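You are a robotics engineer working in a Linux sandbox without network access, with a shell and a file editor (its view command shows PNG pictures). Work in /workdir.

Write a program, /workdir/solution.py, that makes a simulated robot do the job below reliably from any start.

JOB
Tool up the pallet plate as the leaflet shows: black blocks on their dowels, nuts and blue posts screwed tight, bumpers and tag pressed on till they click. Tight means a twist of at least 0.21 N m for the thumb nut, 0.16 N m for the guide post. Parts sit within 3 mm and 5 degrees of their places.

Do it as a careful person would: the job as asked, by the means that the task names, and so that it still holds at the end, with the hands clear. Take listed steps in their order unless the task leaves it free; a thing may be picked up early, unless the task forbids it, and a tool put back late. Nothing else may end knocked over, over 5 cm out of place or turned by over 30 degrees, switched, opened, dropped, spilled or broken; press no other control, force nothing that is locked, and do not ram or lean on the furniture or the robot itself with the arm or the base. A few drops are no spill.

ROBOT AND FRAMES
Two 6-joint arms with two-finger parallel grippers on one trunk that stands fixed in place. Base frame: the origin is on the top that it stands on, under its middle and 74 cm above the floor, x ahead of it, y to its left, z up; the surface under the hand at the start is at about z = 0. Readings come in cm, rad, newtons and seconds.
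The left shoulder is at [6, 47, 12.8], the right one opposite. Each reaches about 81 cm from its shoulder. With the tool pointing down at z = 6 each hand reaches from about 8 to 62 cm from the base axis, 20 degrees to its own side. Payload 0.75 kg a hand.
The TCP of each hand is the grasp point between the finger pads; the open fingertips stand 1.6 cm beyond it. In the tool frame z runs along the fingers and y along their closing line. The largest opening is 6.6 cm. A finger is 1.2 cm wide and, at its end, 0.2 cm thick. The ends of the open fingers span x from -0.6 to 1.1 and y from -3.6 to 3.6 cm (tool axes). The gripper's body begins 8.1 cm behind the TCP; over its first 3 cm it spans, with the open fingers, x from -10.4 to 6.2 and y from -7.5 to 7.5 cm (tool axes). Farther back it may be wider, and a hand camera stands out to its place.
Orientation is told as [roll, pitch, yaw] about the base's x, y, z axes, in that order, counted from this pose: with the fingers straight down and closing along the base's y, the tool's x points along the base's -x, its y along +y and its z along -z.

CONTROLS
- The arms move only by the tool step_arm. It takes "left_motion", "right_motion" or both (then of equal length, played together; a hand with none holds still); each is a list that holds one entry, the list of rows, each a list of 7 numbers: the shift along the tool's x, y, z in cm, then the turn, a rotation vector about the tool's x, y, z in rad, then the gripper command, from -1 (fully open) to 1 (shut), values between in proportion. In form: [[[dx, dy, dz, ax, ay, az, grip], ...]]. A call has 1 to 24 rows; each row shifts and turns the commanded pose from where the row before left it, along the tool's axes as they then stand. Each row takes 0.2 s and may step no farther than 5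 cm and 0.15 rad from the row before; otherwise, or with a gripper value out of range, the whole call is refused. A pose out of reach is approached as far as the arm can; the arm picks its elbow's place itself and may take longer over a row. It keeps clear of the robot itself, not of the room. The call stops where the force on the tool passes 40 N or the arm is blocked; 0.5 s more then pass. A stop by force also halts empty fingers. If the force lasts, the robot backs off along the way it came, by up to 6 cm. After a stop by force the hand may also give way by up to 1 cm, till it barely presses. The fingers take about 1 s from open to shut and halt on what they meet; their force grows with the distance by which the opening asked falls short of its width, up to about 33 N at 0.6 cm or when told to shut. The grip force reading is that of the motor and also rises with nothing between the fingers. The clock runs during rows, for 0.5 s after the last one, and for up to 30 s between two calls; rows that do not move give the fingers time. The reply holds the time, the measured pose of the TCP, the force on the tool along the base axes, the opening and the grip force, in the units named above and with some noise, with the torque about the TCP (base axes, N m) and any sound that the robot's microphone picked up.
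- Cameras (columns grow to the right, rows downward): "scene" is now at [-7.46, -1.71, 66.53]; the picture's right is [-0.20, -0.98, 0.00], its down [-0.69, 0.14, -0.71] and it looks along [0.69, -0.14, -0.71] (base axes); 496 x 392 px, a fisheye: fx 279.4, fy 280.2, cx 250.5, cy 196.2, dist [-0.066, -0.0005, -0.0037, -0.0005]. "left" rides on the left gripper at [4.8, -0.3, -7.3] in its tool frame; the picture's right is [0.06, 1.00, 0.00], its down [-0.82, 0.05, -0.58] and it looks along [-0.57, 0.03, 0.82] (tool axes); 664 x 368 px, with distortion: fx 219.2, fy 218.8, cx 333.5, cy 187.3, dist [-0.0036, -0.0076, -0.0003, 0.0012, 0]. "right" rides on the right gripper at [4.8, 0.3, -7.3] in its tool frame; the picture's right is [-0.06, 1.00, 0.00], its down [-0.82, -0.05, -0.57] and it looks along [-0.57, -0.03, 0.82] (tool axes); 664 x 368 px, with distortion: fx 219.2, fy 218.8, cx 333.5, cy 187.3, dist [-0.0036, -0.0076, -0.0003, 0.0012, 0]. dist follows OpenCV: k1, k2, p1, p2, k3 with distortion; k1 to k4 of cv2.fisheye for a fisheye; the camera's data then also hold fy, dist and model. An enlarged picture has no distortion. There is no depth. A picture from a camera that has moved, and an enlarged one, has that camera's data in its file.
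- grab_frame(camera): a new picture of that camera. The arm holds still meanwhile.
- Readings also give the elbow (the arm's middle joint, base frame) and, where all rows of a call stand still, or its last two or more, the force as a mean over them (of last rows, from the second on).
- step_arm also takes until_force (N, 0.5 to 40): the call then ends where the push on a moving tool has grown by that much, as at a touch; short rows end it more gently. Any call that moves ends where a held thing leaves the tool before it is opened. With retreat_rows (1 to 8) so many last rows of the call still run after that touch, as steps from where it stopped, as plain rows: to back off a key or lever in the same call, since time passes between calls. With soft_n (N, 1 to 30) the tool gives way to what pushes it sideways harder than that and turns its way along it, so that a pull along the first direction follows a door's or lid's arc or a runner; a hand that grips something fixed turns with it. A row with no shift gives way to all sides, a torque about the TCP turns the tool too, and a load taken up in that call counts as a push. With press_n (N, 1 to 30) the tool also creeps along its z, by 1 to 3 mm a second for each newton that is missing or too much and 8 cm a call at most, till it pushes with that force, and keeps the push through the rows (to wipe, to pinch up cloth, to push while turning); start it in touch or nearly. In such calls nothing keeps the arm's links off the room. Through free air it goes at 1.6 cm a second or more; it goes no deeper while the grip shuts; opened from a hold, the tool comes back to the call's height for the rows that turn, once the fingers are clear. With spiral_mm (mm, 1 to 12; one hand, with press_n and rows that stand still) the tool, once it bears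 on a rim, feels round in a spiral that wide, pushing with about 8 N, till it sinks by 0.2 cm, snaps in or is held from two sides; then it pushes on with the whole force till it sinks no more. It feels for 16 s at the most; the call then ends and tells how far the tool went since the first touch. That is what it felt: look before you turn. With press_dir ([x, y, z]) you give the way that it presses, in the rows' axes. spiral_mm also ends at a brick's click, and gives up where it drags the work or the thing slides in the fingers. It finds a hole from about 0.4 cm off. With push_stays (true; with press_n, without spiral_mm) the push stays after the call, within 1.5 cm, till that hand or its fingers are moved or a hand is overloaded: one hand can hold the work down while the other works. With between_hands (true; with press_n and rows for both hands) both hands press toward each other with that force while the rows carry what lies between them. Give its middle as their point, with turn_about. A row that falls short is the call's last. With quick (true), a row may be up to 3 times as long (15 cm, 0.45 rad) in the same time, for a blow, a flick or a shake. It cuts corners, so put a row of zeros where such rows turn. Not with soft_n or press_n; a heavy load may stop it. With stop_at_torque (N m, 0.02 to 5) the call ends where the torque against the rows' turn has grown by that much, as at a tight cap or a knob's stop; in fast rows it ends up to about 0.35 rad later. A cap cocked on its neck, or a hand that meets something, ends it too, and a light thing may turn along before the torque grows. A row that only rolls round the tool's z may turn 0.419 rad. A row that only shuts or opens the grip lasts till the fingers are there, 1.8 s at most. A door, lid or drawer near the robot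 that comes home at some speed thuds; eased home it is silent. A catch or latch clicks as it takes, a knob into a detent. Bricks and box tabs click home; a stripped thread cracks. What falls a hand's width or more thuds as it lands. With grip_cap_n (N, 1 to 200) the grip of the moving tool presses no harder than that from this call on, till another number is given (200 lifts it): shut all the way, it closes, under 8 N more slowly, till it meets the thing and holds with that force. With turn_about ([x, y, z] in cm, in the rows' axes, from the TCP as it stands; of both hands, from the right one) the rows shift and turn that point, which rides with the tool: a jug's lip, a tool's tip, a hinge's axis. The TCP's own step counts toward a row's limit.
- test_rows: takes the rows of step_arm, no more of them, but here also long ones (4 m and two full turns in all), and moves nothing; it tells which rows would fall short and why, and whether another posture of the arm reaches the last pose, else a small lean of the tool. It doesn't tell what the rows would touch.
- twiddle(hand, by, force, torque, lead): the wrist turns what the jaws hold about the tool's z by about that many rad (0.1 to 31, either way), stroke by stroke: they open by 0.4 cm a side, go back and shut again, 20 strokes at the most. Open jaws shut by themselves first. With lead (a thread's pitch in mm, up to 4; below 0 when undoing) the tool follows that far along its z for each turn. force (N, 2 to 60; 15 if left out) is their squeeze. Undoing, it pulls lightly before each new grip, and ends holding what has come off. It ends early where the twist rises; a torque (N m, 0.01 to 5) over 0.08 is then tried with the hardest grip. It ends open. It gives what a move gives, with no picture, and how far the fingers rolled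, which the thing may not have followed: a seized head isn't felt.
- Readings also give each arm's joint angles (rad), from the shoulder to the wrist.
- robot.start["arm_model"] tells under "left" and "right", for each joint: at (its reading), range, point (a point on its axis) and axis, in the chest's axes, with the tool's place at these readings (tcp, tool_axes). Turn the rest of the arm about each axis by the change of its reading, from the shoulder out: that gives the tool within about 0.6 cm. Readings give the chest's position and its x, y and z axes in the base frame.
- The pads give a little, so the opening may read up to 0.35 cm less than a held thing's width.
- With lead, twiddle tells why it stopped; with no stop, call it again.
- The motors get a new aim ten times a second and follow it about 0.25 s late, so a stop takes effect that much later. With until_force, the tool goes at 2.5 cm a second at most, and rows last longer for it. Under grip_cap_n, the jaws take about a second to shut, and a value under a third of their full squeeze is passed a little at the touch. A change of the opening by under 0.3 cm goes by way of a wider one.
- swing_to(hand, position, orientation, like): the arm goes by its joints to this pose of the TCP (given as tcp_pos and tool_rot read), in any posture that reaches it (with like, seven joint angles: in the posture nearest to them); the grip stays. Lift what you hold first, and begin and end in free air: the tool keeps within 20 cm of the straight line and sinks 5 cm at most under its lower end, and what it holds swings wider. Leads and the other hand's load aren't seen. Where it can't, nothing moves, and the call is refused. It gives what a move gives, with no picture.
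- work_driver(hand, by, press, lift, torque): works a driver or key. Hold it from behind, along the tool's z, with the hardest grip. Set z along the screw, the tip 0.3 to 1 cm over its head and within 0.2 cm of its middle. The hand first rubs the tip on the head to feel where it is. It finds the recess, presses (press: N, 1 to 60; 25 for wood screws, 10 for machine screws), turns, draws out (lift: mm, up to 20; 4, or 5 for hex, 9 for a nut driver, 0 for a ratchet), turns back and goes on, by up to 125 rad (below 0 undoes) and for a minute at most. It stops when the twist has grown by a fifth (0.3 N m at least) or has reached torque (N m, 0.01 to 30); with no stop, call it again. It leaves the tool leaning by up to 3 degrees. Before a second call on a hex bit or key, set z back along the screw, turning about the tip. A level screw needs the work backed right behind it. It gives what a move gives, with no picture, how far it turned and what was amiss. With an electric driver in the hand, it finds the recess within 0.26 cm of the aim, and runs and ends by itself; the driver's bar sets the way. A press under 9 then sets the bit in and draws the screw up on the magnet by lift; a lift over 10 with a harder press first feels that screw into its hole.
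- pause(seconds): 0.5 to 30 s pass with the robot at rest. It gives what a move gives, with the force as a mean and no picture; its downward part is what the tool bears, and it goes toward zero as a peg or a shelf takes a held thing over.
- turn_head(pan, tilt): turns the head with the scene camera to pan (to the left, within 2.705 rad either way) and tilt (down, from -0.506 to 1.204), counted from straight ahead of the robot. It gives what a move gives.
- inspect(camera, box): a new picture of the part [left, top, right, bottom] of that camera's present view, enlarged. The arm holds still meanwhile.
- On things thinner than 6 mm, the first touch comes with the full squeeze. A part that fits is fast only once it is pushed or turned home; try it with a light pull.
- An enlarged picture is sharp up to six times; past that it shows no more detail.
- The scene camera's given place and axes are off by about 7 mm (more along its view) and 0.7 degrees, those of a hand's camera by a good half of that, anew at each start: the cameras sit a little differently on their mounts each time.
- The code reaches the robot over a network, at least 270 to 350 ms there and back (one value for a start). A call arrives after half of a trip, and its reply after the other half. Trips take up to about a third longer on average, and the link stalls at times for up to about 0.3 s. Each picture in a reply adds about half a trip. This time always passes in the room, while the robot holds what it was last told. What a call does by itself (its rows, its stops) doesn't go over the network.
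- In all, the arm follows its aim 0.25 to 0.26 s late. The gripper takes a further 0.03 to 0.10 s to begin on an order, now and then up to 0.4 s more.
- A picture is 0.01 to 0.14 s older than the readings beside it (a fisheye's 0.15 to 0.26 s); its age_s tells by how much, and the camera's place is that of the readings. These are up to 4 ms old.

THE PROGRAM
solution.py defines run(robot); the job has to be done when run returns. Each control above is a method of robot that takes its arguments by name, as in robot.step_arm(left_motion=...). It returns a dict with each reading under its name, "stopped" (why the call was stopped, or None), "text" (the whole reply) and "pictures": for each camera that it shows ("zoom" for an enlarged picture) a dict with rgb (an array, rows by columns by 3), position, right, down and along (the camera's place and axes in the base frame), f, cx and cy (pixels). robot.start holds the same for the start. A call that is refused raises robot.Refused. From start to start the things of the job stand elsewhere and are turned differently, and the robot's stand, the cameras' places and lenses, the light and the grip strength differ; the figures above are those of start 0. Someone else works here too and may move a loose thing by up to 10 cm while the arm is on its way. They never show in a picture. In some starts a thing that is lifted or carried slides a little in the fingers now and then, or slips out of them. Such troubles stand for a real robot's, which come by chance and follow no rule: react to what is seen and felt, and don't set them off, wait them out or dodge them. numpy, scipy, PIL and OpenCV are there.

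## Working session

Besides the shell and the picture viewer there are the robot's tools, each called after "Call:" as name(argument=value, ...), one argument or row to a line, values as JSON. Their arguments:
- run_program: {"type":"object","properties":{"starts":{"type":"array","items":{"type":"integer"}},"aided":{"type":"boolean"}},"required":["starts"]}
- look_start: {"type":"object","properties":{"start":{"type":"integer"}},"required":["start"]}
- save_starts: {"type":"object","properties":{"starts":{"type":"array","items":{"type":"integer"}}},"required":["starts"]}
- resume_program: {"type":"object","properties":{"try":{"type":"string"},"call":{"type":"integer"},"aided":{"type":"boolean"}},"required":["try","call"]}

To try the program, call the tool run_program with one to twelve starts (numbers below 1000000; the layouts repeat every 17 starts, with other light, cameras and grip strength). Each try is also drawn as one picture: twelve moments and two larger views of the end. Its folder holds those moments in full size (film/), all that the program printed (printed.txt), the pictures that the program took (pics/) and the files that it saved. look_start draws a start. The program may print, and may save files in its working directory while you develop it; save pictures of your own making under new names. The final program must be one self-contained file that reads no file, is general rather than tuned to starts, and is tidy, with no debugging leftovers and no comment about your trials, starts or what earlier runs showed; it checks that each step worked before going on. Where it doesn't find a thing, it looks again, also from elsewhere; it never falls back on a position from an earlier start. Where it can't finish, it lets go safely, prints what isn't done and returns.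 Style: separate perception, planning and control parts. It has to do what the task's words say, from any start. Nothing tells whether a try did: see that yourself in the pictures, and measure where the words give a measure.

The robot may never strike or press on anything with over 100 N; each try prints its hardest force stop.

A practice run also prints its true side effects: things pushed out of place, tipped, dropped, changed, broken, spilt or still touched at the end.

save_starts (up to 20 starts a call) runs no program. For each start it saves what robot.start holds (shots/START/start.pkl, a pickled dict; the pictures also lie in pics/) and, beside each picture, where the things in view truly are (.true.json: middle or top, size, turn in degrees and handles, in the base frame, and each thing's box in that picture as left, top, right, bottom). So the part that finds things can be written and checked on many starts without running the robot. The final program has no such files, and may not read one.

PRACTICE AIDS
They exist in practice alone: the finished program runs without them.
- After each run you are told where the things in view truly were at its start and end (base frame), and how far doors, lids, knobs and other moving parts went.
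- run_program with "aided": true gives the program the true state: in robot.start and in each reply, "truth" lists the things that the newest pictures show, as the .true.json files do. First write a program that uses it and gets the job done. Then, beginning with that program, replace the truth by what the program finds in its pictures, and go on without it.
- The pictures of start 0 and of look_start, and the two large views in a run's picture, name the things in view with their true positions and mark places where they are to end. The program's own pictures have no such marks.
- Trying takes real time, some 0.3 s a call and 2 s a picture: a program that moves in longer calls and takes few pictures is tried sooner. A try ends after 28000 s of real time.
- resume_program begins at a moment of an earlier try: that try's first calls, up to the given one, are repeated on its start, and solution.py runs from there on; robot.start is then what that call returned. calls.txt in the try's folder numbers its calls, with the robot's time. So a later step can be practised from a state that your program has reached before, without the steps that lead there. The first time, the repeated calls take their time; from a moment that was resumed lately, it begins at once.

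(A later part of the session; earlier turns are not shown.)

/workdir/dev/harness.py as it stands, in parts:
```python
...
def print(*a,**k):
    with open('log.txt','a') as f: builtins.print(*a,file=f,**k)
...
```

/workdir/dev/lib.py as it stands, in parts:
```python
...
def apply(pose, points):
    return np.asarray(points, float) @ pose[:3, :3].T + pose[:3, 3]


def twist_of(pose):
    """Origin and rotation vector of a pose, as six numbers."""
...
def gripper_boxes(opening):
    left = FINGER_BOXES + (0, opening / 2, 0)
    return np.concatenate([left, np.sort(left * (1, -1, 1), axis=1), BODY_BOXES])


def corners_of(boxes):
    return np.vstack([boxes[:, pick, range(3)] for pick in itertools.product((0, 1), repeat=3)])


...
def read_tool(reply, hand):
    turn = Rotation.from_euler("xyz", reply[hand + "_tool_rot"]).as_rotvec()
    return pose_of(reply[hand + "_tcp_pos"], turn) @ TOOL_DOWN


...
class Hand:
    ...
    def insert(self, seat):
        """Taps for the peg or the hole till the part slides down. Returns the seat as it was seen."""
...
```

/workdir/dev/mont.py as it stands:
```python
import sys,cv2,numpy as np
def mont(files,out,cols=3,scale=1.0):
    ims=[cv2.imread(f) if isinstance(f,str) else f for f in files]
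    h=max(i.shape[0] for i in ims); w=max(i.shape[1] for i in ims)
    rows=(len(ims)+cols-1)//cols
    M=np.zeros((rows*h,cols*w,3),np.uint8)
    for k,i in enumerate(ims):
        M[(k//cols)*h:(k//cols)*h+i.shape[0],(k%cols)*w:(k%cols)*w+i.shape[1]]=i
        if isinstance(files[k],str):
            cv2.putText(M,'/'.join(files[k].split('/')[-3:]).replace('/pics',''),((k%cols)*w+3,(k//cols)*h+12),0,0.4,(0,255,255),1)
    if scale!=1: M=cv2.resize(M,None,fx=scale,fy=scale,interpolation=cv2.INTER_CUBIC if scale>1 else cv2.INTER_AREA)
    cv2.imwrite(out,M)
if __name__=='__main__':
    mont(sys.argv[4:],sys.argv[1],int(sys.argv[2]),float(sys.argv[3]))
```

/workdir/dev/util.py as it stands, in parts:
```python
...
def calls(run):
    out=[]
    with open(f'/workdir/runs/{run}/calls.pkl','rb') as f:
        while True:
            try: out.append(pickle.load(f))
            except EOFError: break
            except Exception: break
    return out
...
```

```bash
cd /workdir; cat dev/selfc.py; cat dev/e12.py; cat dev/mk.sh; head -c 1500 runs/016_start9/log.txt; python3 - <<'E'
import sys; sys.path.insert(0,'dev')
from util import *
C=calls('016_start9')
k=0
for n,kw,r in C:
    if n=='test_rows':
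        k+=1
        if k in (1,2,5,30,60): print(kw,{a:b for a,b in r.items() if a!='pictures'})
print(k)
E
```

```text
from util import *
import lib,re,collections
from scipy.optimize import least_squares
D=[];why=collections.Counter()
for s in range(3):
    for b,z,lean,roll,text,poses in pickle.load(open(f'/workdir/runs/019_start{s}/out.pkl','rb')):
        m=re.search(r'\(row (\d+): ([^;]*);',text)
        if not m: why['none']+=1; D.append((b,z,lean,roll,None,poses[-1],'none')); continue
        k=int(m[1]); why[m[2],k<3]+=1
        if k>=3: D.append((b,z,lean,roll,19.5-0.5*(k-2),poses[k],m[2]))
if __name__=='__main__':
    print(why)
    for zs in ((1.8,2.2,3),(5,),(8.6,),(12,),(16,)):
        for lean in (0,.3,.5,.7,.9):
            L=sorted((abs(np.degrees(d[3])),d[4],d[6]) for d in D if d[1] in zs and abs(d[2])==lean)
            print(zs,lean,' '.join('%d:%s%s'%(a,r,'' if 'body' in w or w=='none' else '*') for a,r,w in L[::1+len(L)//22]))
def run(robot):
    seed=int(abs(robot.start['left_tcp_pos'][0]*1000+robot.start['right_joint angles'][1]*1e5))%9999
    robot=Rec(robot,False); a=Arm(robot,'right'); a.swing(a.joints_for(tool_at(32,-47,14,0))); out=[]; g=np.random.default_rng(seed)
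    for k in range(150):
        bearing=g.uniform(-0.4,1.7); z=g.choice([1.8,1.8,2.2,3,5,8.6,12,16]); lean=g.choice([0,0,0.3,0.5,0.7,0.9]); roll=np.radians(g.uniform(-100,100) if g.random()<0.8 else g.uniform(-165,165))
        if abs(roll)>np.pi/2: lean=-lean
        def P(r,zz): return pose_of((6,-47,0),(0,0,bearing))@pose_of((r,0,zz))@upright(0,0,0,roll)@pose_of(turn=(0,lean,0))@TOOL_DOWN
        rs=np.arange(19.5,8.9,-0.5)
        poses=[a.aim,P(28,z)]+[P(r,z) for r in rs]
        rows=[[*map(float,twist_of(inverse(p)@q)),-1] for p,q in zip(poses,poses[1:])]
        r=robot.test_rows(right_motion=[rows])
        out.append((bearing,z,lean,roll,r['text'],poses))
    pickle.dump(out,open('out.pkl','wb'))
#!/bin/bash
# usage: mk.sh files... -> solution.py = lib + harness + files
cd /workdir; python3 dev/build.py; cat dev/lib.py dev/harness.py "$@" > solution.py; python3 -m py_compile solution.py
{'stopped': None, 'text': "right hand would fall short: row 11, 12, 13, 14, 15, 16, 17, 18, 19, 20, 21, 22 (row 11: the arm would meet the robot's body; short by 0.4 cm and 0.0 rad; no clear posture reaches the last pose from here)", 'right hand would fall short': "row 11, 12, 13, 14, 15, 16, 17, 18, 19, 20, 21, 22 (row 11: the arm would meet the robot's body; short by 0.4 cm and 0.0 rad; no clear posture reaches the last pose from here)", 'truth': [{'name': 'long nest bar', 'centre': [40.3, 47.6, 1.1], 'size': [4.4, 14.8, 2.2], 'yaw': -96.0, 'tilt': 0, 'foot_top_z': [0.0, 2.2]}, {'name': 'locating pin', 'centre': [43.3, 32.4, 2.2], 'size': [1.5, 1.5, 4.4], 'yaw': 124.0, 'tilt': 0, 'foot_top_z': [0.0, 4.4]}, {'name': 'low stop block', 'centre': [47.2, -30.6, 1.8], 'size': [4.8, 2.4, 3.6], 'yaw': -73.0, 'tilt': 0, 'foot_top_z': [0.0, 3.6]}, {'name': 'short nest bar', 'centre': [8.1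, 30.1, 1.1], 'size': [4.4, 11.6, 2.2], 'yaw': -73.0, 'tilt': 0, 'foot_top_z': [0.0, 2.2]}, {'name': 'locating pin', 'centre': [46.0, -3.4, 2.2], 'size': [1.5, 1.5, 4.4], 'yaw': 77.0, 'tilt': 0, 'foot_top_z': [0.0, 4.4]}, {'name': 'low stop block', 'centre': [8.7, -33.9, 1.8], 'size': [4.8, 2.4, 3.6], 'yaw': 16.0, 'tilt': 0, 'foot_top_z': [0.0, 3.6]}, {'name': 'tall rest block', 'centre': [12.5, -19.6, 4.8], 'size': [7.2, 3.6, 9.6], 'yaw': -18.0, 'tilt': 0, 'foot_top_z': [0.0, 9.6]}, {'name': 'thumb nut', 'centre': [49.1, 38.6, 0.8], 'size': [2.8, 2.8, 1.5], 'yaw': 42.0, 'tilt': 0, 'foot_top_z': [0.0{'right_motion': [[[4.789813417311855, 18.15310895658936, 12.368694662966615, 0.02096237849395292, 0.010865448726965354, 2.180161666843113, -1], [-5.795554957734412, -1.5529142706151262, 0.0, 0.0, 0.0, 0.0, -1], [-0.7244443697167995, -0.19411428382689166, 0.0, 0.0, 0.0, 0.0, -1], [-0.7244443697168013, -0.19411428382689166, 0.0, 0.0, 0.0, 0.0, -1], [-0.7244443697168013, -0.19411428382689166, 0.0, 0.0, 0.0, 0.0, -1], [-0.724444369716803, -0.19411428382688456, 0.0, 0.0, 0.0, 0.0, -1], [-0.7244443697167959, -0.19411428382689877, 0.0, 0.0, 0.0, 0.0, -1], [-0.7244443697168066, -0.19411428382689166, 0.0, 0.0, 0.0, 0.0, -1], [-0.7244443697167995, -0.19411428382688456, 0.0, 0.0, 0.0, 0.0, -1], [-0.7244443697167995, -0.19411428382689166, 0.0, 0.0, 0.0, 0.0, -1], [-0.724444369716803, -0.19411428382689166, 0.0, 0.0, 0.0, 0.0, -1], [-0.7244443697167995, -0.19411428382689166, 0.0, 0.0, 0.0, 0.0, -1], [-0.7244443697168066, -0.19411428382689166, 0.0, 0.0, 0.0, 0.0, -1], [-0.7244443697167924, -0.19411428382689166, 0.0, 0.0, 0.0, 0.0, -1], [-0.7244443697168066, -0.19411428382688456, 0.0, 0.0, 0.0, 0.0, -1], [-0.7244443697167995, -0.19411428382689166, 0.0, 0.0, 0.0, 0.0, -1], [-0.7244443697167995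, -0.19411428382689166, 0.0, 0.0, 0.0, 0.0, -1], [-0.724444369716803, -0.19411428382689166, 0.0, 0.0, 0.0, 0.0, -1], [-0.7244443697167995, -0.19411428382689166, 0.0, 0.0, 0.0, 0.0, -1], [-0.7244443697168066, -0.19411428382689166, 0.0, 0.0, 0.0, 0.0, -1], [-0.7244443697167995, -0.19411428382689166, 0.0, 0.0, 0.0, 0.0, -1], [-0.7244443697167995, -0.19411428382689166, 0.0, 0.0, 0.0, 0.0, -1]]]} {'stopped': None, 'text': "right hand would fall short: row 11, 12, 13, 14, 15, 16, 17, 18, 19, 20, 21, 22 (row 11: the arm would meet the robot's body; short by 0.4 cm and 0.0 rad; no clear posture reaches the last pose from here)", 'right hand would fall short': "row 11, 12, 13, 14, 15, 16, 17, 18, 19, 20, 21, 22 (row 11: the arm would meet the robot's body; short by 0.4 cm and 0.0 rad; no clear posture reaches the last pose from here)", 'truth': [{'name': 'long nest bar', 'centre': [40.3, 47.6, 1.1], 'size': [4.4, 14.8, 2.2], 'yaw': -96.0, 'tilt': 0, 'foot_top_z': [0.0, 2.2]}, {'name': 'locating pin', 'centre': [43.3, 32.4, 2.2], 'size': [1.5, 1.5, 4.4], 'yaw': 124.0, 'tilt': 0, 'foot_top_z': [0.0, 4.4]}, {'name': 'low stop block', 'centre': [47.2, -30.6, 1.8], 'size': [4.8, 2.4, 3.6], 'yaw': -73.0, 'tilt': 0, 'foot_top_z': [0.0, 3.6]}, {'name': 'short nest bar', 'centre': [8.1, 30.1, 1.1], 'size': [4.4, 11.6, 2.2], 'yaw': -73.0, 'tilt': 0, 'foot_top_z': [0.0, 2.2]}, {'name': 'locating pin', 'centre': [46.0, -3.4, 2.2], 'size': [1.5, 1.5, 4.4], 'yaw': 77.0, 'tilt': 0, 'foot_top_z': [0.0, 4.4]}, {'name': 'low stop block', 'centre': [8.7, -33.9, 1.8], 'size': [4.8, 2.4, 3.6], 'yaw': 16.0, 'tilt': 0, 'foot_top_z': [0.0, 3.6]}, {'name': 'tall rest block', 'centre': [12.5, -19.6, 4.8], 'size': [7.2, 3.6, 9.6], 'yaw': -18.0, 'tilt': 0, 'foot_top_z': [0.0, 9.6]}, {'name': 'thumb nut', 'centre':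 [49.1, 38.6, 0.8], 'size': [2.8, 2.8, 1.5], 'yaw': 42.0, 'tilt': 0, 'foot_top_z': [0.0, 1.5]}, {'name': 'thumb nut', 'centre': [24.2, 21.3, 0.8], 'size': [2.8, 2.8, 1.5], 'yaw': 12.0, 'tilt': 0, 'foot_top_z': [0.0, 1.5]}, {'name': 'guide post', 'centre': [37.5, -30.4, 7.7], 'size': [3.0, 3.0, 13.7], 'yaw': -90.0, 'tilt': 0, 'foot_top_z': [0.8, 14.5]}, {'name': 'guide post', 'centre': [37.5, -37.6, 7.7], 'size': [3.0, 3.0, 13.7], 'yaw': -90.0, 'tilt': 0, 'foot_top_z': [0.8, 14.5]}, {'name': 'corner bumper', 'centre': [22.8, -34.3, 1.0], 'size': [2.0, 2.0, 2.0], 'yaw': 142.0, 'tilt': 0, 'foot_top_z': [0.0, 2.0]}, {'name': 'corner bumper', 'centre': [27.9, -57.9, 1.0], 'size': [2.0, 2.0, 2.0], 'yaw': -176.0, 'tilt': 0, 'foot_top_z': [0.0, 2.0]}, {'name': 'corner bumper', 'centre': [16.2, -38.1, 1.0], 'size': [2.0, 2.0, 2.0], 'yaw': -42.0, 'tilt': 0, 'foot_top_z': [0.0, 2.0]}, {'name': 'corner bumper', 'centre': [17.9, -30.7, 1.0], 'size': [2.0, 2.0, 2.0], 'yaw': 50.0, 'tilt': 0, 'foot_top_z': [0.0, 2.0]}, {'name': 'data tag', 'centre': [16.1, 37.9, 0.6], 'size': [3.0, 3.0, 1.2], 'yaw': -122.0, 'tilt': 0, 'foot_top_z': [0.0, 1.2]}]}
{'right_motion': [[[4.789813417311855, 18.15310895658936, 12.368694662966615, 0.01845346696871073, 0.012872887513730898, 1.918374764937404, -1], [-5.196152422706636, -3.0, 0.0, 0.0, 0.0, 0.0, -1], [-0.6495190528383255, -0.375, 0.0, 0.0, 0.0, 0.0, -1], [-0.649519052838329, -0.375, 0.0, 0.0, 0.0, 0.0, -1], [-0.649519052838329, -0.375, 0.0, 0.0, 0.0, 0.0, -1], [-0.6495190528383326, -0.37499999999999645, 0.0, 0.0, 0.0, 0.0, -1], [-0.6495190528383219, -0.37500000000000355, 0.0, 0.0, 0.0, 0.0, -1], [-0.6495190528383361, -0.375, 0.0, 0.0, 0.0, 0.0, -1], [-0.649519052838329, -0.375, 0.0, 0.0, 0.0, 0.0, -1], [-0.6495190528383255, -0.375, 0.0, 0.0, 0.0, 0.0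, -1], [-0.649519052838329, -0.375, 0.0, 0.0, 0.0, 0.0, -1], [-0.649519052838329, -0.37500000000000355, 0.0, 0.0, 0.0, 0.0, -1], [-0.6495190528383361, -0.37499999999999645, 0.0, 0.0, 0.0, 0.0, -1], [-0.6495190528383183, -0.37500000000000355, 0.0, 0.0, 0.0, 0.0, -1], [-0.6495190528383361, -0.37499999999999645, 0.0, 0.0, 0.0, 0.0, -1], [-0.6495190528383255, -0.375, 0.0, 0.0, 0.0, 0.0, -1], [-0.649519052838329, -0.375, 0.0, 0.0, 0.0, 0.0, -1], [-0.649519052838329, -0.375, 0.0, 0.0, 0.0, 0.0, -1], [-0.649519052838329, -0.375, 0.0, 0.0, 0.0, 0.0, -1], [-0.6495190528383361, -0.37499999999999645, 0.0, 0.0, 0.0, 0.0, -1], [-0.649519052838329, -0.37500000000000355, 0.0, 0.0, 0.0, 0.0, -1], [-0.649519052838329, -0.375, 0.0, 0.0, 0.0, 0.0, -1]]]} {'stopped': None, 'text': "right hand would fall short: row 11, 12, 13, 14, 15, 16, 17, 18, 19, 20, 21, 22 (row 11: the arm would meet the robot's body; short by 0.5 cm and 0.0 rad; no clear posture reaches the last pose from here)", 'right hand would fall short': "row 11, 12, 13, 14, 15, 16, 17, 18, 19, 20, 21, 22 (row 11: the arm would meet the robot's body; short by 0.5 cm and 0.0 rad; no clear posture reaches the last pose from here)", 'truth': [{'name': 'long nest bar', 'centre': [40.3, 47.6, 1.1], 'size': [4.4, 14.8, 2.2], 'yaw': -96.0, 'tilt': 0, 'foot_top_z': [0.0, 2.2]}, {'name': 'locating pin', 'centre': [43.3, 32.4, 2.2], 'size': [1.5, 1.5, 4.4], 'yaw': 124.0, 'tilt': 0, 'foot_top_z': [0.0, 4.4]}, {'name': 'low stop block', 'centre': [47.2, -30.6, 1.8], 'size': [4.8, 2.4, 3.6], 'yaw': -73.0, 'tilt': 0, 'foot_top_z': [0.0, 3.6]}, {'name': 'short nest bar', 'centre': [8.1, 30.1, 1.1], 'size': [4.4, 11.6, 2.2], 'yaw': -73.0, 'tilt': 0, 'foot_top_z': [0.0, 2.2]}, {'name': 'locating pin', 'centre': [46.0, -3.4, 2.2], 'size': [1.5, 1.5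, 4.4], 'yaw': 77.0, 'tilt': 0, 'foot_top_z': [0.0, 4.4]}, {'name': 'low stop block', 'centre': [8.7, -33.9, 1.8], 'size': [4.8, 2.4, 3.6], 'yaw': 16.0, 'tilt': 0, 'foot_top_z': [0.0, 3.6]}, {'name': 'tall rest block', 'centre': [12.5, -19.6, 4.8], 'size': [7.2, 3.6, 9.6], 'yaw': -18.0, 'tilt': 0, 'foot_top_z': [0.0, 9.6]}, {'name': 'thumb nut', 'centre': [49.1, 38.6, 0.8], 'size': [2.8, 2.8, 1.5], 'yaw': 42.0, 'tilt': 0, 'foot_top_z': [0.0, 1.5]}, {'name': 'thumb nut', 'centre': [24.2, 21.3, 0.8], 'size': [2.8, 2.8, 1.5], 'yaw': 12.0, 'tilt': 0, 'foot_top_z': [0.0, 1.5]}, {'name': 'guide post', 'centre': [37.5, -30.4, 7.7], 'size': [3.0, 3.0, 13.7], 'yaw': -90.0, 'tilt': 0, 'foot_top_z': [0.8, 14.5]}, {'name': 'guide post', 'centre': [37.5, -37.6, 7.7], 'size': [3.0, 3.0, 13.7], 'yaw': -90.0, 'tilt': 0, 'foot_top_z': [0.8, 14.5]}, {'name': 'corner bumper', 'centre': [22.8, -34.3, 1.0], 'size': [2.0, 2.0, 2.0], 'yaw': 142.0, 'tilt': 0, 'foot_top_z': [0.0, 2.0]}, {'name': 'corner bumper', 'centre': [27.9, -57.9, 1.0], 'size': [2.0, 2.0, 2.0], 'yaw': -176.0, 'tilt': 0, 'foot_top_z': [0.0, 2.0]}, {'name': 'corner bumper', 'centre': [16.2, -38.1, 1.0], 'size': [2.0, 2.0, 2.0], 'yaw': -42.0, 'tilt': 0, 'foot_top_z': [0.0, 2.0]}, {'name': 'corner bumper', 'centre': [17.9, -30.7, 1.0], 'size': [2.0, 2.0, 2.0], 'yaw': 50.0, 'tilt': 0, 'foot_top_z': [0.0, 2.0]}, {'name': 'data tag', 'centre': [16.1, 37.9, 0.6], 'size': [3.0, 3.0, 1.2], 'yaw': -122.0, 'tilt': 0, 'foot_top_z': [0.0, 1.2]}]}
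{'right_motion': [[[4.789813417311855, 18.15310895658936, 12.368694662966615, 0.01092217883246318, 0.017077946183013382, 1.1330074959939451, -1], [-1.5529142706151262, -5.795554957734413, 0.0, 0.0, 0.0, 0.0, -1], [-0.19411428382689166, -0.7244443697167995, 0.0, 0.0, 0.0, 0.0, -1], [-0.19411428382689166, -0.7244443697168022, 0.0, 0.0, 0.0, 0.0, -1], [-0.19411428382688456, -0.724444369716803, 0.0, 0.0, 0.0, 0.0, -1], [-0.19411428382689877, -0.724444369716799, 0.0, 0.0, 0.0, 0.0, -1], [-0.19411428382688456, -0.7244443697167999, 0.0, 0.0, 0.0, 0.0, -1], [-0.19411428382689166, -0.7244443697168057, 0.0, 0.0, 0.0, 0.0, -1], [-0.19411428382689166, -0.7244443697167995, 0.0, 0.0, 0.0, 0.0, -1], [-0.19411428382689166, -0.7244443697167993, 0.0, 0.0, 0.0, 0.0, -1], [-0.19411428382689166, -0.724444369716801, 0.0, 0.0, 0.0, 0.0, -1], [-0.19411428382688456, -0.7244443697168029, 0.0, 0.0, 0.0, 0.0, -1], [-0.19411428382689877, -0.7244443697168023, 0.0, 0.0, 0.0, 0.0, -1], [-0.19411428382688456, -0.7244443697167982, 0.0, 0.0, 0.0, 0.0, -1], [-0.19411428382689166, -0.7244443697168022, 0.0, 0.0, 0.0, 0.0, -1], [-0.19411428382689166, -0.7244443697168013, 0.0, 0.0, 0.0, 0.0, -1], [-0.19411428382689166, -0.7244443697168013, 0.0, 0.0, 0.0, 0.0, -1], [-0.19411428382689166, -0.7244443697168013, 0.0, 0.0, 0.0, 0.0, -1], [-0.19411428382688456, -0.7244443697168004, 0.0, 0.0, 0.0, 0.0, -1], [-0.19411428382689877, -0.7244443697168048, 0.0, 0.0, 0.0, 0.0, -1], [-0.19411428382689166, -0.7244443697168004, 0.0, 0.0, 0.0, 0.0, -1], [-0.19411428382688456, -0.7244443697168013, 0.0, 0.0, 0.0, 0.0, -1]]]} {'stopped': None, 'text': "right hand would fall short: row 8, 9, 10, 11, 12, 13, 14, 15, 16, 17, 18, 19, 20, 21, 22 (row 8: the arm would meet the robot's body; short by 0.7 cm and 0.0 rad; no clear posture reaches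 the last pose from here)", 'right hand would fall short': "row 8, 9, 10, 11, 12, 13, 14, 15, 16, 17, 18, 19, 20, 21, 22 (row 8: the arm would meet the robot's body; short by 0.7 cm and 0.0 rad; no clear posture reaches the last pose from here)", 'truth': [{'name': 'long nest bar', 'centre': [40.3, 47.6, 1.1], 'size': [4.4, 14.8, 2.2], 'yaw': -96.0, 'tilt': 0, 'foot_top_z': [0.0, 2.2]}, {'name': 'locating pin', 'centre': [43.3, 32.4, 2.2], 'size': [1.5, 1.5, 4.4], 'yaw': 124.0, 'tilt': 0, 'foot_top_z': [0.0, 4.4]}, {'name': 'low stop block', 'centre': [47.2, -30.6, 1.8], 'size': [4.8, 2.4, 3.6], 'yaw': -73.0, 'tilt': 0, 'foot_top_z': [0.0, 3.6]}, {'name': 'short nest bar', 'centre': [8.1, 30.1, 1.1], 'size': [4.4, 11.6, 2.2], 'yaw': -73.0, 'tilt': 0, 'foot_top_z': [0.0, 2.2]}, {'name': 'locating pin', 'centre': [46.0, -3.4, 2.2], 'size': [1.5, 1.5, 4.4], 'yaw': 77.0, 'tilt': 0, 'foot_top_z': [0.0, 4.4]}, {'name': 'low stop block', 'centre': [8.7, -33.9, 1.8], 'size': [4.8, 2.4, 3.6], 'yaw': 16.0, 'tilt': 0, 'foot_top_z': [0.0, 3.6]}, {'name': 'tall rest block', 'centre': [12.5, -19.6, 4.8], 'size': [7.2, 3.6, 9.6], 'yaw': -18.0, 'tilt': 0, 'foot_top_z': [0.0, 9.6]}, {'name': 'thumb nut', 'centre': [49.1, 38.6, 0.8], 'size': [2.8, 2.8, 1.5], 'yaw': 42.0, 'tilt': 0, 'foot_top_z': [0.0, 1.5]}, {'name': 'thumb nut', 'centre': [24.2, 21.3, 0.8], 'size': [2.8, 2.8, 1.5], 'yaw': 12.0, 'tilt': 0, 'foot_top_z': [0.0, 1.5]}, {'name': 'guide post', 'centre': [37.5, -30.4, 7.7], 'size': [3.0, 3.0, 13.7], 'yaw': -90.0, 'tilt': 0, 'foot_top_z': [0.8, 14.5]}, {'name': 'guide post', 'centre': [37.5, -37.6, 7.7], 'size': [3.0, 3.0, 13.7], 'yaw': -90.0, 'tilt': 0, 'foot_top_z': [0.8, 14.5]}, {'name': 'corner bumper', 'centre': [22.8, -34.3, 1.0], 'size': [2.0, 2.0, 2.0], 'yaw': 142.0, 'tilt':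 0, 'foot_top_z': [0.0, 2.0]}, {'name': 'corner bumper', 'centre': [27.9, -57.9, 1.0], 'size': [2.0, 2.0, 2.0], 'yaw': -176.0, 'tilt': 0, 'foot_top_z': [0.0, 2.0]}, {'name': 'corner bumper', 'centre': [16.2, -38.1, 1.0], 'size': [2.0, 2.0, 2.0], 'yaw': -42.0, 'tilt': 0, 'foot_top_z': [0.0, 2.0]}, {'name': 'corner bumper', 'centre': [17.9, -30.7, 1.0], 'size': [2.0, 2.0, 2.0], 'yaw': 50.0, 'tilt': 0, 'foot_top_z': [0.0, 2.0]}, {'name': 'data tag', 'centre': [16.1, 37.9, 0.6], 'size': [3.0, 3.0, 1.2], 'yaw': -122.0, 'tilt': 0, 'foot_top_z': [0.0, 1.2]}]}
{'right_motion': [[[4.789813417311855, 18.15310895658936, 12.368694662966615, 0.024692062352972055, 0.16993455316974912, -0.9600194600886299, -1], [5.7304771227966285, 1.5354767172983799, 0.8966287948415954, 0.0, 0.0, 0.0, -1], [0.7163096403495768, 0.1919345896622957, 0.11207859935519937, 0.0, 0.0, 0.0, -1], [0.7163096403495786, 0.1919345896623028, 0.11207859935519981, 0.0, 0.0, 0.0, -1], [0.7163096403495786, 0.1919345896623028, 0.11207859935519915, 0.0, 0.0, 0.0, -1], [0.7163096403495821, 0.1919345896622886, 0.11207859935519948, 0.0, 0.0, 0.0, -1], [0.7163096403495715, 0.1919345896623028, 0.11207859935519904, 0.0, 0.0, 0.0, -1], [0.7163096403495821, 0.1919345896622957, 0.11207859935519981, 0.0, 0.0, 0.0, -1], [0.7163096403495786, 0.1919345896622957, 0.11207859935519937, 0.0, 0.0, 0.0, -1], [0.716309640349575, 0.1919345896622957, 0.11207859935519915, 0.0, 0.0, 0.0, -1], [0.7163096403495786, 0.1919345896623028, 0.11207859935519937, 0.0, 0.0, 0.0, -1], [0.7163096403495786, 0.1919345896622957, 0.11207859935519959, 0.0, 0.0, 0.0, -1], [0.7163096403495821, 0.1919345896622957, 0.11207859935520004, 0.0, 0.0, 0.0, -1], [0.7163096403495715, 0.1919345896623028, 0.11207859935519848, 0.0, 0.0, 0.0, -1], [0.7163096403495821, 0.1919345896622886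, 0.11207859935520004, 0.0, 0.0, 0.0, -1], [0.7163096403495786, 0.1919345896623028, 0.11207859935519915, 0.0, 0.0, 0.0, -1], [0.7163096403495786, 0.1919345896622957, 0.11207859935519959, 0.0, 0.0, 0.0, -1], [0.7163096403495786, 0.1919345896623028, 0.11207859935519915, 0.0, 0.0, 0.0, -1], [0.716309640349575, 0.1919345896622957, 0.11207859935519959, 0.0, 0.0, 0.0, -1], [0.7163096403495857, 0.1919345896622957, 0.11207859935519959, 0.0, 0.0, 0.0, -1], [0.716309640349575, 0.1919345896622957, 0.11207859935519959, 0.0, 0.0, 0.0, -1], [0.7163096403495786, 0.1919345896622957, 0.11207859935519915, 0.0, 0.0, 0.0, -1]]]} {'stopped': None, 'text': "right hand would fall short: row 14, 15, 16, 17, 18, 19, 20, 21, 22 (row 14: the arm would meet the robot's body; short by 0.7 cm and 0.0 rad; no clear posture reaches the last pose from here)", 'right hand would fall short': "row 14, 15, 16, 17, 18, 19, 20, 21, 22 (row 14: the arm would meet the robot's body; short by 0.7 cm and 0.0 rad; no clear posture reaches the last pose from here)", 'truth': [{'name': 'long nest bar', 'centre': [40.3, 47.6, 1.1], 'size': [4.4, 14.8, 2.2], 'yaw': -96.0, 'tilt': 0, 'foot_top_z': [0.0, 2.2]}, {'name': 'locating pin', 'centre': [43.3, 32.4, 2.2], 'size': [1.5, 1.5, 4.4], 'yaw': 124.0, 'tilt': 0, 'foot_top_z': [0.0, 4.4]}, {'name': 'low stop block', 'centre': [47.2, -30.6, 1.8], 'size': [4.8, 2.4, 3.6], 'yaw': -73.0, 'tilt': 0, 'foot_top_z': [0.0, 3.6]}, {'name': 'short nest bar', 'centre': [8.1, 30.1, 1.1], 'size': [4.4, 11.6, 2.2], 'yaw': -73.0, 'tilt': 0, 'foot_top_z': [0.0, 2.2]}, {'name': 'locating pin', 'centre': [46.0, -3.4, 2.2], 'size': [1.5, 1.5, 4.4], 'yaw': 77.0, 'tilt': 0, 'foot_top_z': [0.0, 4.4]}, {'name': 'low stop block', 'centre': [8.7, -33.9, 1.8], 'size': [4.8, 2.4, 3.6], 'yaw': 16.0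, 'tilt': 0, 'foot_top_z': [0.0, 3.6]}, {'name': 'tall rest block', 'centre': [12.5, -19.6, 4.8], 'size': [7.2, 3.6, 9.6], 'yaw': -18.0, 'tilt': 0, 'foot_top_z': [0.0, 9.6]}, {'name': 'thumb nut', 'centre': [49.1, 38.6, 0.8], 'size': [2.8, 2.8, 1.5], 'yaw': 42.0, 'tilt': 0, 'foot_top_z': [0.0, 1.5]}, {'name': 'thumb nut', 'centre': [24.2, 21.3, 0.8], 'size': [2.8, 2.8, 1.5], 'yaw': 12.0, 'tilt': 0, 'foot_top_z': [0.0, 1.5]}, {'name': 'guide post', 'centre': [37.5, -30.4, 7.7], 'size': [3.0, 3.0, 13.7], 'yaw': -90.0, 'tilt': 0, 'foot_top_z': [0.8, 14.5]}, {'name': 'guide post', 'centre': [37.5, -37.6, 7.7], 'size': [3.0, 3.0, 13.7], 'yaw': -90.0, 'tilt': 0, 'foot_top_z': [0.8, 14.5]}, {'name': 'corner bumper', 'centre': [22.8, -34.3, 1.0], 'size': [2.0, 2.0, 2.0], 'yaw': 142.0, 'tilt': 0, 'foot_top_z': [0.0, 2.0]}, {'name': 'corner bumper', 'centre': [27.9, -57.9, 1.0], 'size': [2.0, 2.0, 2.0], 'yaw': -176.0, 'tilt': 0, 'foot_top_z': [0.0, 2.0]}, {'name': 'corner bumper', 'centre': [16.2, -38.1, 1.0], 'size': [2.0, 2.0, 2.0], 'yaw': -42.0, 'tilt': 0, 'foot_top_z': [0.0, 2.0]}, {'name': 'corner bumper', 'centre': [17.9, -30.7, 1.0], 'size': [2.0, 2.0, 2.0], 'yaw': 50.0, 'tilt': 0, 'foot_top_z': [0.0, 2.0]}, {'name': 'data tag', 'centre': [16.1, 37.9, 0.6], 'size': [3.0, 3.0, 1.2], 'yaw': -122.0, 'tilt': 0, 'foot_top_z': [0.0, 1.2]}]}
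{'right_motion': [[[4.663069687729678, 18.153422146747634, 5.769911750267974, 0.02096237849395292, 0.010865448726965354, 2.180161666843113, -1], [-5.795554957734412, -1.5529142706151262, 0.0, 0.0, 0.0, 0.0, -1], [-0.7244443697167995, -0.19411428382689166, 0.0, 0.0, 0.0, 0.0, -1], [-0.7244443697168013, -0.19411428382689166, 0.0, 0.0, 0.0, 0.0, -1], [-0.7244443697168013, -0.19411428382689166, 0.0, 0.0, 0.0, 0.0, -1], [-0.724444369716803, -0.19411428382688456, 0.0, 0.0, 0.0, 0.0, -1], [-0.7244443697167959, -0.19411428382689877, 0.0, 0.0, 0.0, 0.0, -1], [-0.7244443697168066, -0.19411428382689166, 0.0, 0.0, 0.0, 0.0, -1], [-0.7244443697167995, -0.19411428382688456, 0.0, 0.0, 0.0, 0.0, -1], [-0.7244443697167995, -0.19411428382689166, 0.0, 0.0, 0.0, 0.0, -1], [-0.724444369716803, -0.19411428382689166, 0.0, 0.0, 0.0, 0.0, -1], [-0.7244443697167995, -0.19411428382689166, 0.0, 0.0, 0.0, 0.0, -1], [-0.7244443697168066, -0.19411428382689166, 0.0, 0.0, 0.0, 0.0, -1], [-0.7244443697167924, -0.19411428382689166, 0.0, 0.0, 0.0, 0.0, -1], [-0.7244443697168066, -0.19411428382688456, 0.0, 0.0, 0.0, 0.0, -1], [-0.7244443697167995, -0.19411428382689166, 0.0, 0.0, 0.0, 0.0, -1], [-0.7244443697167995, -0.19411428382689166, 0.0, 0.0, 0.0, 0.0, -1], [-0.724444369716803, -0.19411428382689166, 0.0, 0.0, 0.0, 0.0, -1], [-0.7244443697167995, -0.19411428382689166, 0.0, 0.0, 0.0, 0.0, -1], [-0.7244443697168066, -0.19411428382689166, 0.0, 0.0, 0.0, 0.0, -1], [-0.7244443697167995, -0.19411428382689166, 0.0, 0.0, 0.0, 0.0, -1], [-0.7244443697167995, -0.19411428382689166, 0.0, 0.0, 0.0, 0.0, -1]]]} {'stopped': None, 'text': "right hand would fall short: row 16, 17, 18, 19, 20, 21, 22 (row 16: the arm would meet the robot's body; short by 0.9 cm and 0.0 rad; no clear posture reaches the last pose from here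)", 'right hand would fall short': "row 16, 17, 18, 19, 20, 21, 22 (row 16: the arm would meet the robot's body; short by 0.9 cm and 0.0 rad; no clear posture reaches the last pose from here)", 'truth': [{'name': 'long nest bar', 'centre': [40.3, 47.6, 1.1], 'size': [4.4, 14.8, 2.2], 'yaw': -96.0, 'tilt': 0, 'foot_top_z': [0.0, 2.2]}, {'name': 'locating pin', 'centre': [43.3, 32.4, 2.2], 'size': [1.5, 1.5, 4.4], 'yaw': 124.0, 'tilt': 0, 'foot_top_z': [0.0, 4.4]}, {'name': 'low stop block', 'centre': [47.2, -30.6, 1.8], 'size': [4.8, 2.4, 3.6], 'yaw': -73.0, 'tilt': 0, 'foot_top_z': [0.0, 3.6]}, {'name': 'short nest bar', 'centre': [8.1, 30.1, 1.1], 'size': [4.4, 11.6, 2.2], 'yaw': -73.0, 'tilt': 0, 'foot_top_z': [0.0, 2.2]}, {'name': 'locating pin', 'centre': [46.0, -3.4, 2.2], 'size': [1.5, 1.5, 4.4], 'yaw': 77.0, 'tilt': 0, 'foot_top_z': [0.0, 4.4]}, {'name': 'low stop block', 'centre': [8.7, -33.9, 1.8], 'size': [4.8, 2.4, 3.6], 'yaw': 16.0, 'tilt': 0, 'foot_top_z': [0.0, 3.6]}, {'name': 'tall rest block', 'centre': [12.5, -19.6, 4.8], 'size': [7.2, 3.6, 9.6], 'yaw': -18.0, 'tilt': 0, 'foot_top_z': [0.0, 9.6]}, {'name': 'thumb nut', 'centre': [49.1, 38.6, 0.8], 'size': [2.8, 2.8, 1.5], 'yaw': 42.0, 'tilt': 0, 'foot_top_z': [0.0, 1.5]}, {'name': 'thumb nut', 'centre': [24.2, 21.3, 0.8], 'size': [2.8, 2.8, 1.5], 'yaw': 12.0, 'tilt': 0, 'foot_top_z': [0.0, 1.5]}, {'name': 'guide post', 'centre': [37.5, -30.4, 7.7], 'size': [3.0, 3.0, 13.7], 'yaw': -90.0, 'tilt': 0, 'foot_top_z': [0.8, 14.5]}, {'name': 'guide post', 'centre': [37.5, -37.6, 7.7], 'size': [3.0, 3.0, 13.7], 'yaw': -90.0, 'tilt': 0, 'foot_top_z': [0.8, 14.5]}, {'name': 'corner bumper', 'centre': [22.8, -34.3, 1.0], 'size': [2.0, 2.0, 2.0], 'yaw': 142.0, 'tilt': 0, 'foot_top_z': [0.0, 2.0]}, {'name': 'corner bumper',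 'centre': [27.9, -57.9, 1.0], 'size': [2.0, 2.0, 2.0], 'yaw': -176.0, 'tilt': 0, 'foot_top_z': [0.0, 2.0]}, {'name': 'corner bumper', 'centre': [16.2, -38.1, 1.0], 'size': [2.0, 2.0, 2.0], 'yaw': -42.0, 'tilt': 0, 'foot_top_z': [0.0, 2.0]}, {'name': 'corner bumper', 'centre': [17.9, -30.7, 1.0], 'size': [2.0, 2.0, 2.0], 'yaw': 50.0, 'tilt': 0, 'foot_top_z': [0.0, 2.0]}, {'name': 'data tag', 'centre': [16.1, 37.9, 0.6], 'size': [3.0, 3.0, 1.2], 'yaw': -122.0, 'tilt': 0, 'foot_top_z': [0.0, 1.2]}]}
118
```

View /workdir/runs/021_start9/film/10_1295s.png

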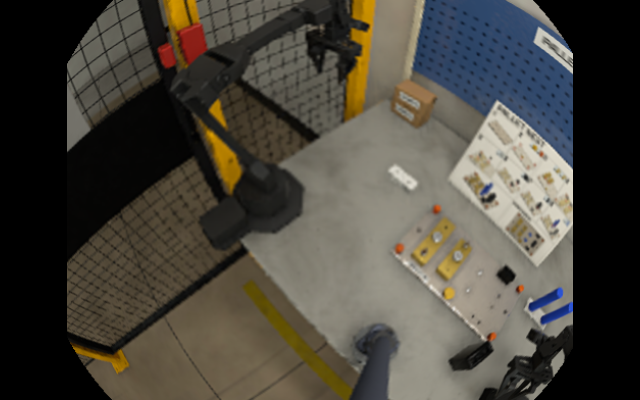

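```bash
cd /workdir; cat > dev/t4.py <<'E'
import sys; sys.path.insert(0,'dev')
from util import *
import lib
def fg(tool,op,sh):
    c=lib.apply(tool,lib.corners_of(lib.gripper_boxes(op)[:10]))
    return np.maximum(np.linalg.norm(c[:,:2]-sh,axis=1)-10.9,c[:,2]-8).min()
def bg(tool,sh):
    out=[]
    for b in lib.BODY_BOXES:
        g=np.stack(np.meshgrid(*[np.linspace(b[0,k],b[1,k],7) for k in range(3)]),-1).reshape(-1,3)
        c=lib.apply(tool,g); r=np.linalg.norm(c[:,:2]-sh,axis=1); k=r.argmin(); out.append('%.1f@%.0f'%(r[k],c[k,2]))
    return out
for run in ['021_start9','021_start14']:
    C=calls(run)
    for i,(n,kw,r) in enumerate(C):
        if 'short by' in r.get('text',''):
            h='left' if 'left_motion' in kw else 'right'; T=lib.read_tool(r,h); sh=np.array([6,47 if h=='left' else -47])
            print(i,h,T[:3,3],np.degrees(lib.twist_of(T@lib.TOOL_DOWN)[3:]).round(),'r %.1f'%np.linalg.norm(T[:2,3]-sh),r[h+'_width'],'fg %.1f %.1f'%(fg(T,r[h+'_width'],sh),fg(T,6.6,sh)),bg(T,sh),np.round(r[h+'_joint angles'],2))
E
python3 dev/t4.py; python3 dev/selfc.py 2>/dev/null || (cd dev; python3 selfc.py)
```

```text
335 left [ 8.85 30.99  3.67] [ 1.  9. 17.] r 16.3 6.61 fg -0.6 -0.6 ['8.9@12', '13.3@12', '15.4@11', '15.5@11', '12.0@12'] [ 1.22 -0.39  0.    2.67  0.18  0.92  1.41]
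595 right [ 10.4  -33.97   7.61] [-17. -26. -64.] r 13.8 6.6 fg -0.5 -0.5 ['11.1@17', '8.1@20', '18.0@12', '17.7@11', '11.3@17'] [ 1.55 -0.25  0.    2.48 -0.21  1.39  2.77]
598 right [ 10.39 -34.     7.59] [-18. -26. -64.] r 13.7 6.6 fg -0.5 -0.5 ['11.0@17', '8.1@20', '18.0@12', '17.7@11', '11.3@17'] [ 1.55 -0.25  0.    2.48 -0.21  1.39  2.77]
686 right [ 10.09 -33.66   3.91] [-28.  20. 111.] r 14.0 6.6 fg -0.7 -0.7 ['11.5@13', '15.7@11', '11.5@13', '11.4@12', '11.6@13'] [ 1.55 -0.14  0.    2.53 -0.2   1.23 -0.33]
690 right [ 10.09 -33.7    3.89] [-28.  20. 111.] r 13.9 6.6 fg -0.7 -0.7 ['11.5@13', '15.7@11', '11.5@13', '11.4@12', '11.6@13'] [ 1.55 -0.14  0.    2.53 -0.2   1.23 -0.33]
776 right [ 10.42 -33.98   7.52] [-17. -25. -64.] r 13.7 6.54 fg -0.5 -0.5 ['11.0@16', '8.1@20', '18.0@12', '17.7@11', '11.2@17'] [ 1.54 -0.25  0.    2.48 -0.21  1.38  2.77]
779 right [ 10.42 -33.99   7.37] [-17. -26. -64.] r 13.7 6.54 fg -0.5 -0.5 ['11.0@16', '8.1@20', '18.0@12', '17.7@11', '11.2@17'] [ 1.54 -0.25  0.    2.48 -0.21  1.38  2.77]
794 right [ 10.15 -33.63   4.46] [-28.  19. 112.] r 14.0 6.54 fg -0.7 -0.7 ['11.4@13', '15.6@12', '11.6@14', '11.5@12', '11.5@14'] [ 1.55 -0.15  0.    2.52 -0.21  1.25 -0.34]
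811 right [ 10.55 -33.91   6.98] [-18. -26. -64.] r 13.9 6.54 fg -0.4 -0.4 ['11.1@16', '8.2@19', '18.1@12', '17.8@11', '11.4@16'] [ 1.54 -0.23  0.    2.49 -0.21  1.36  2.78]
816 right [ 10.55 -33.95   6.87] [-18. -26. -64.] r 13.8 6.54 fg -0.4 -0.4 ['11.1@16', '8.2@19', '18.1@12', '17.7@10', '11.3@16'] [ 1.54 -0.23  0.    2.49 -0.22  1.36  2.78]
457 left [18.12 39.82  4.43] [ -3.   1. -43.] r 14.1 4.65 fg 0.0 0.1 ['10.2@13', '13.7@21', '7.7@12', '8.2@10', '9.1@33'] [ 0.46 -0.54  0.    2.72  0.06  0.97 -0.32]
459 left [18.73 39.89  4.01] [ -3.   0. -44.] r 14.6 4.65 fg 0.3 0.3 ['10.3@18', '13.9@20', '8.1@13', '8.7@11', '9.2@32'] [ 0.44 -0.51  0.    2.72  0.06  0.93 -0.36]
465 left [18.63 39.9   3.89] [ -3.   0. -43.] r 14.5 4.65 fg 0.3 0.2 ['10.3@18', '13.9@20', '8.0@11', '8.6@10', '9.3@32'] [ 0.44 -0.51  0.    2.72  0.06  0.93 -0.35]
Counter({("the arm would meet the robot's body", False): 364, 'none': 71, ('joint 6 at its end (1 is at the shoulder)', True): 13, ("the arm would meet the robot's body", True): 2})
(1.8, 2.2, 3) 0 1:13.5 15:14.0 20:14.0 27:15.5 32:15.5 36:15.5 38:15.5 45:16.5 48:17.0 50:17.5 55:17.0 59:16.5 65:17.0 72:17.5 76:17.0 78:16.0 84:17.0 87:16.5 94:17.0 97:17.0
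(1.8, 2.2, 3) 0.3 3:12.0 14:12.5 20:13.0 24:13.5 27:13.5 29:14.0 36:15.0 39:15.0 46:16.0 47:16.0 61:15.0 66:16.5 72:17.0 76:17.5 84:17.0 87:18.0 91:17.5 97:17.5 147:14.0
(1.8, 2.2, 3) 0.5 2:11.5 10:12.0 12:11.0 18:12.5 28:12.5 30:13.5 33:13.5 42:14.5 43:13.5 45:15.0 50:15.5 54:14.5 63:15.5 66:15.5 68:16.0 69:15.5 85:17.5 87:17.5 91:17.5 99:17.0 152:12.5
(1.8, 2.2, 3) 0.7 0:12.0 4:12.0 10:11.5 17:12.0 18:12.5 36:14.0 44:14.0 47:14.0 58:15.0 61:15.0 68:15.0 75:16.5 78:17.0 81:15.5 97:17.0 154:11.5
(1.8, 2.2, 3) 0.9 2:11.5 12:12.5 19:12.0 40:12.5 46:13.5 50:13.0 56:15.0 57:14.0 58:14.0 62:14.0 70:15.5 76:16.0 80:16.0 82:16.0 86:16.0 90:17.0 96:16.0
(5,) 0 4:12.0 14:12.5 30:13.5 43:14.5 45:16.0 70:17.0 71:16.0 73:15.5 76:16.0 80:16.5 89:16.5 99:16.0 130:16.0 156:14.0
(5,) 0.3 5:12.5 6:12.5 15:13.0 17:13.5 19:12.5 20:12.5 56:15.5 81:16.5 88:17.0 90:16.5 131:14.5
(5,) 0.5 18:13.0 23:13.5 40:14.0 77:15.5 84:16.5 87:16.5 93:16.5 96:16.0 99:16.0
(5,) 0.7 9:13.0 23:14.0 24:13.5 29:14.0 52:15.0 55:15.0 88:16.5 88:16.5 92:16.0
(5,) 0.9 3:12.5 13:13.5 23:13.5 26:14.5 27:14.0 38:14.5 40:15.0 48:14.0 71:15.0 74:15.5 89:16.0 100:16.0
(8.6,) 0 1:11.5 14:12.5 30:13.5 40:13.5 43:13.5 49:14.0 54:14.0 58:14.5 62:15.0 69:15.5 72:14.5 73:14.5 74:14.5 80:15.5 88:14.5 98:14.5 138:12.5
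(8.6,) 0.3 1:12.0 10:13.0 10:12.5 20:13.5 21:13.0 37:14.0 45:14.5 46:13.5 60:14.5 70:15.5 78:14.0
(8.6,) 0.5 7:12.5 11:12.5 16:13.5 19:13.5 33:14.0 50:14.5 75:14.5 83:14.5 97:14.5
(8.6,) 0.7 31:14.0 46:14.5 79:14.5 79:15.0 82:15.5 83:15.0 93:15.0 142:14.5
(8.6,) 0.9 24:14.0 28:12.5 49:14.0 54:14.0 65:14.5 79:14.5 92:15.5 122:14.5 134:14.0
(12,) 0 6:None 8:None 10:None 15:None 16:None 20:None 44:9.0 45:9.0 49:9.0 54:9.0 54:9.0 58:9.5 66:9.5 69:9.5 75:9.5 76:9.5 76:9.5 82:9.5 93:9.5 94:9.5 139:None
(12,) 0.3 6:None 21:None 31:None 44:9.0 56:9.5 57:9.5 58:10.0 70:10.0 99:10.0
(12,) 0.5 31:None 32:None 57:10.0 64:9.5 77:10.0 89:9.5 110:9.5
(12,) 0.7 4:None 31:None 45:9.0 52:9.0 128:9.0
(12,) 0.9 44:None 51:9.0 89:10.0 90:11.0 98:9.5 99:10.5
(16,) 0 2:None 9:None 11:None 30:None 30:None 39:None 40:None 55:None 60:None 74:None 76:None 89:None 90:None 145:None
(16,) 0.3 22:None 42:None 48:None 49:None 67:None 77:None 79:None 96:None 97:None 120:None
(16,) 0.5 5:None 31:None 40:None 47:None 53:None 56:None 60:None 69:None 71:None 79:None 99:None 151:None
(16,) 0.7 4:None 6:None 15:None 16:None 41:None 44:None 50:None 67:None 84:None 86:None 90:None 96:None
(16,) 0.9 4:None 4:None 7:None 41:None 56:None 60:None 71:None 99:None
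```

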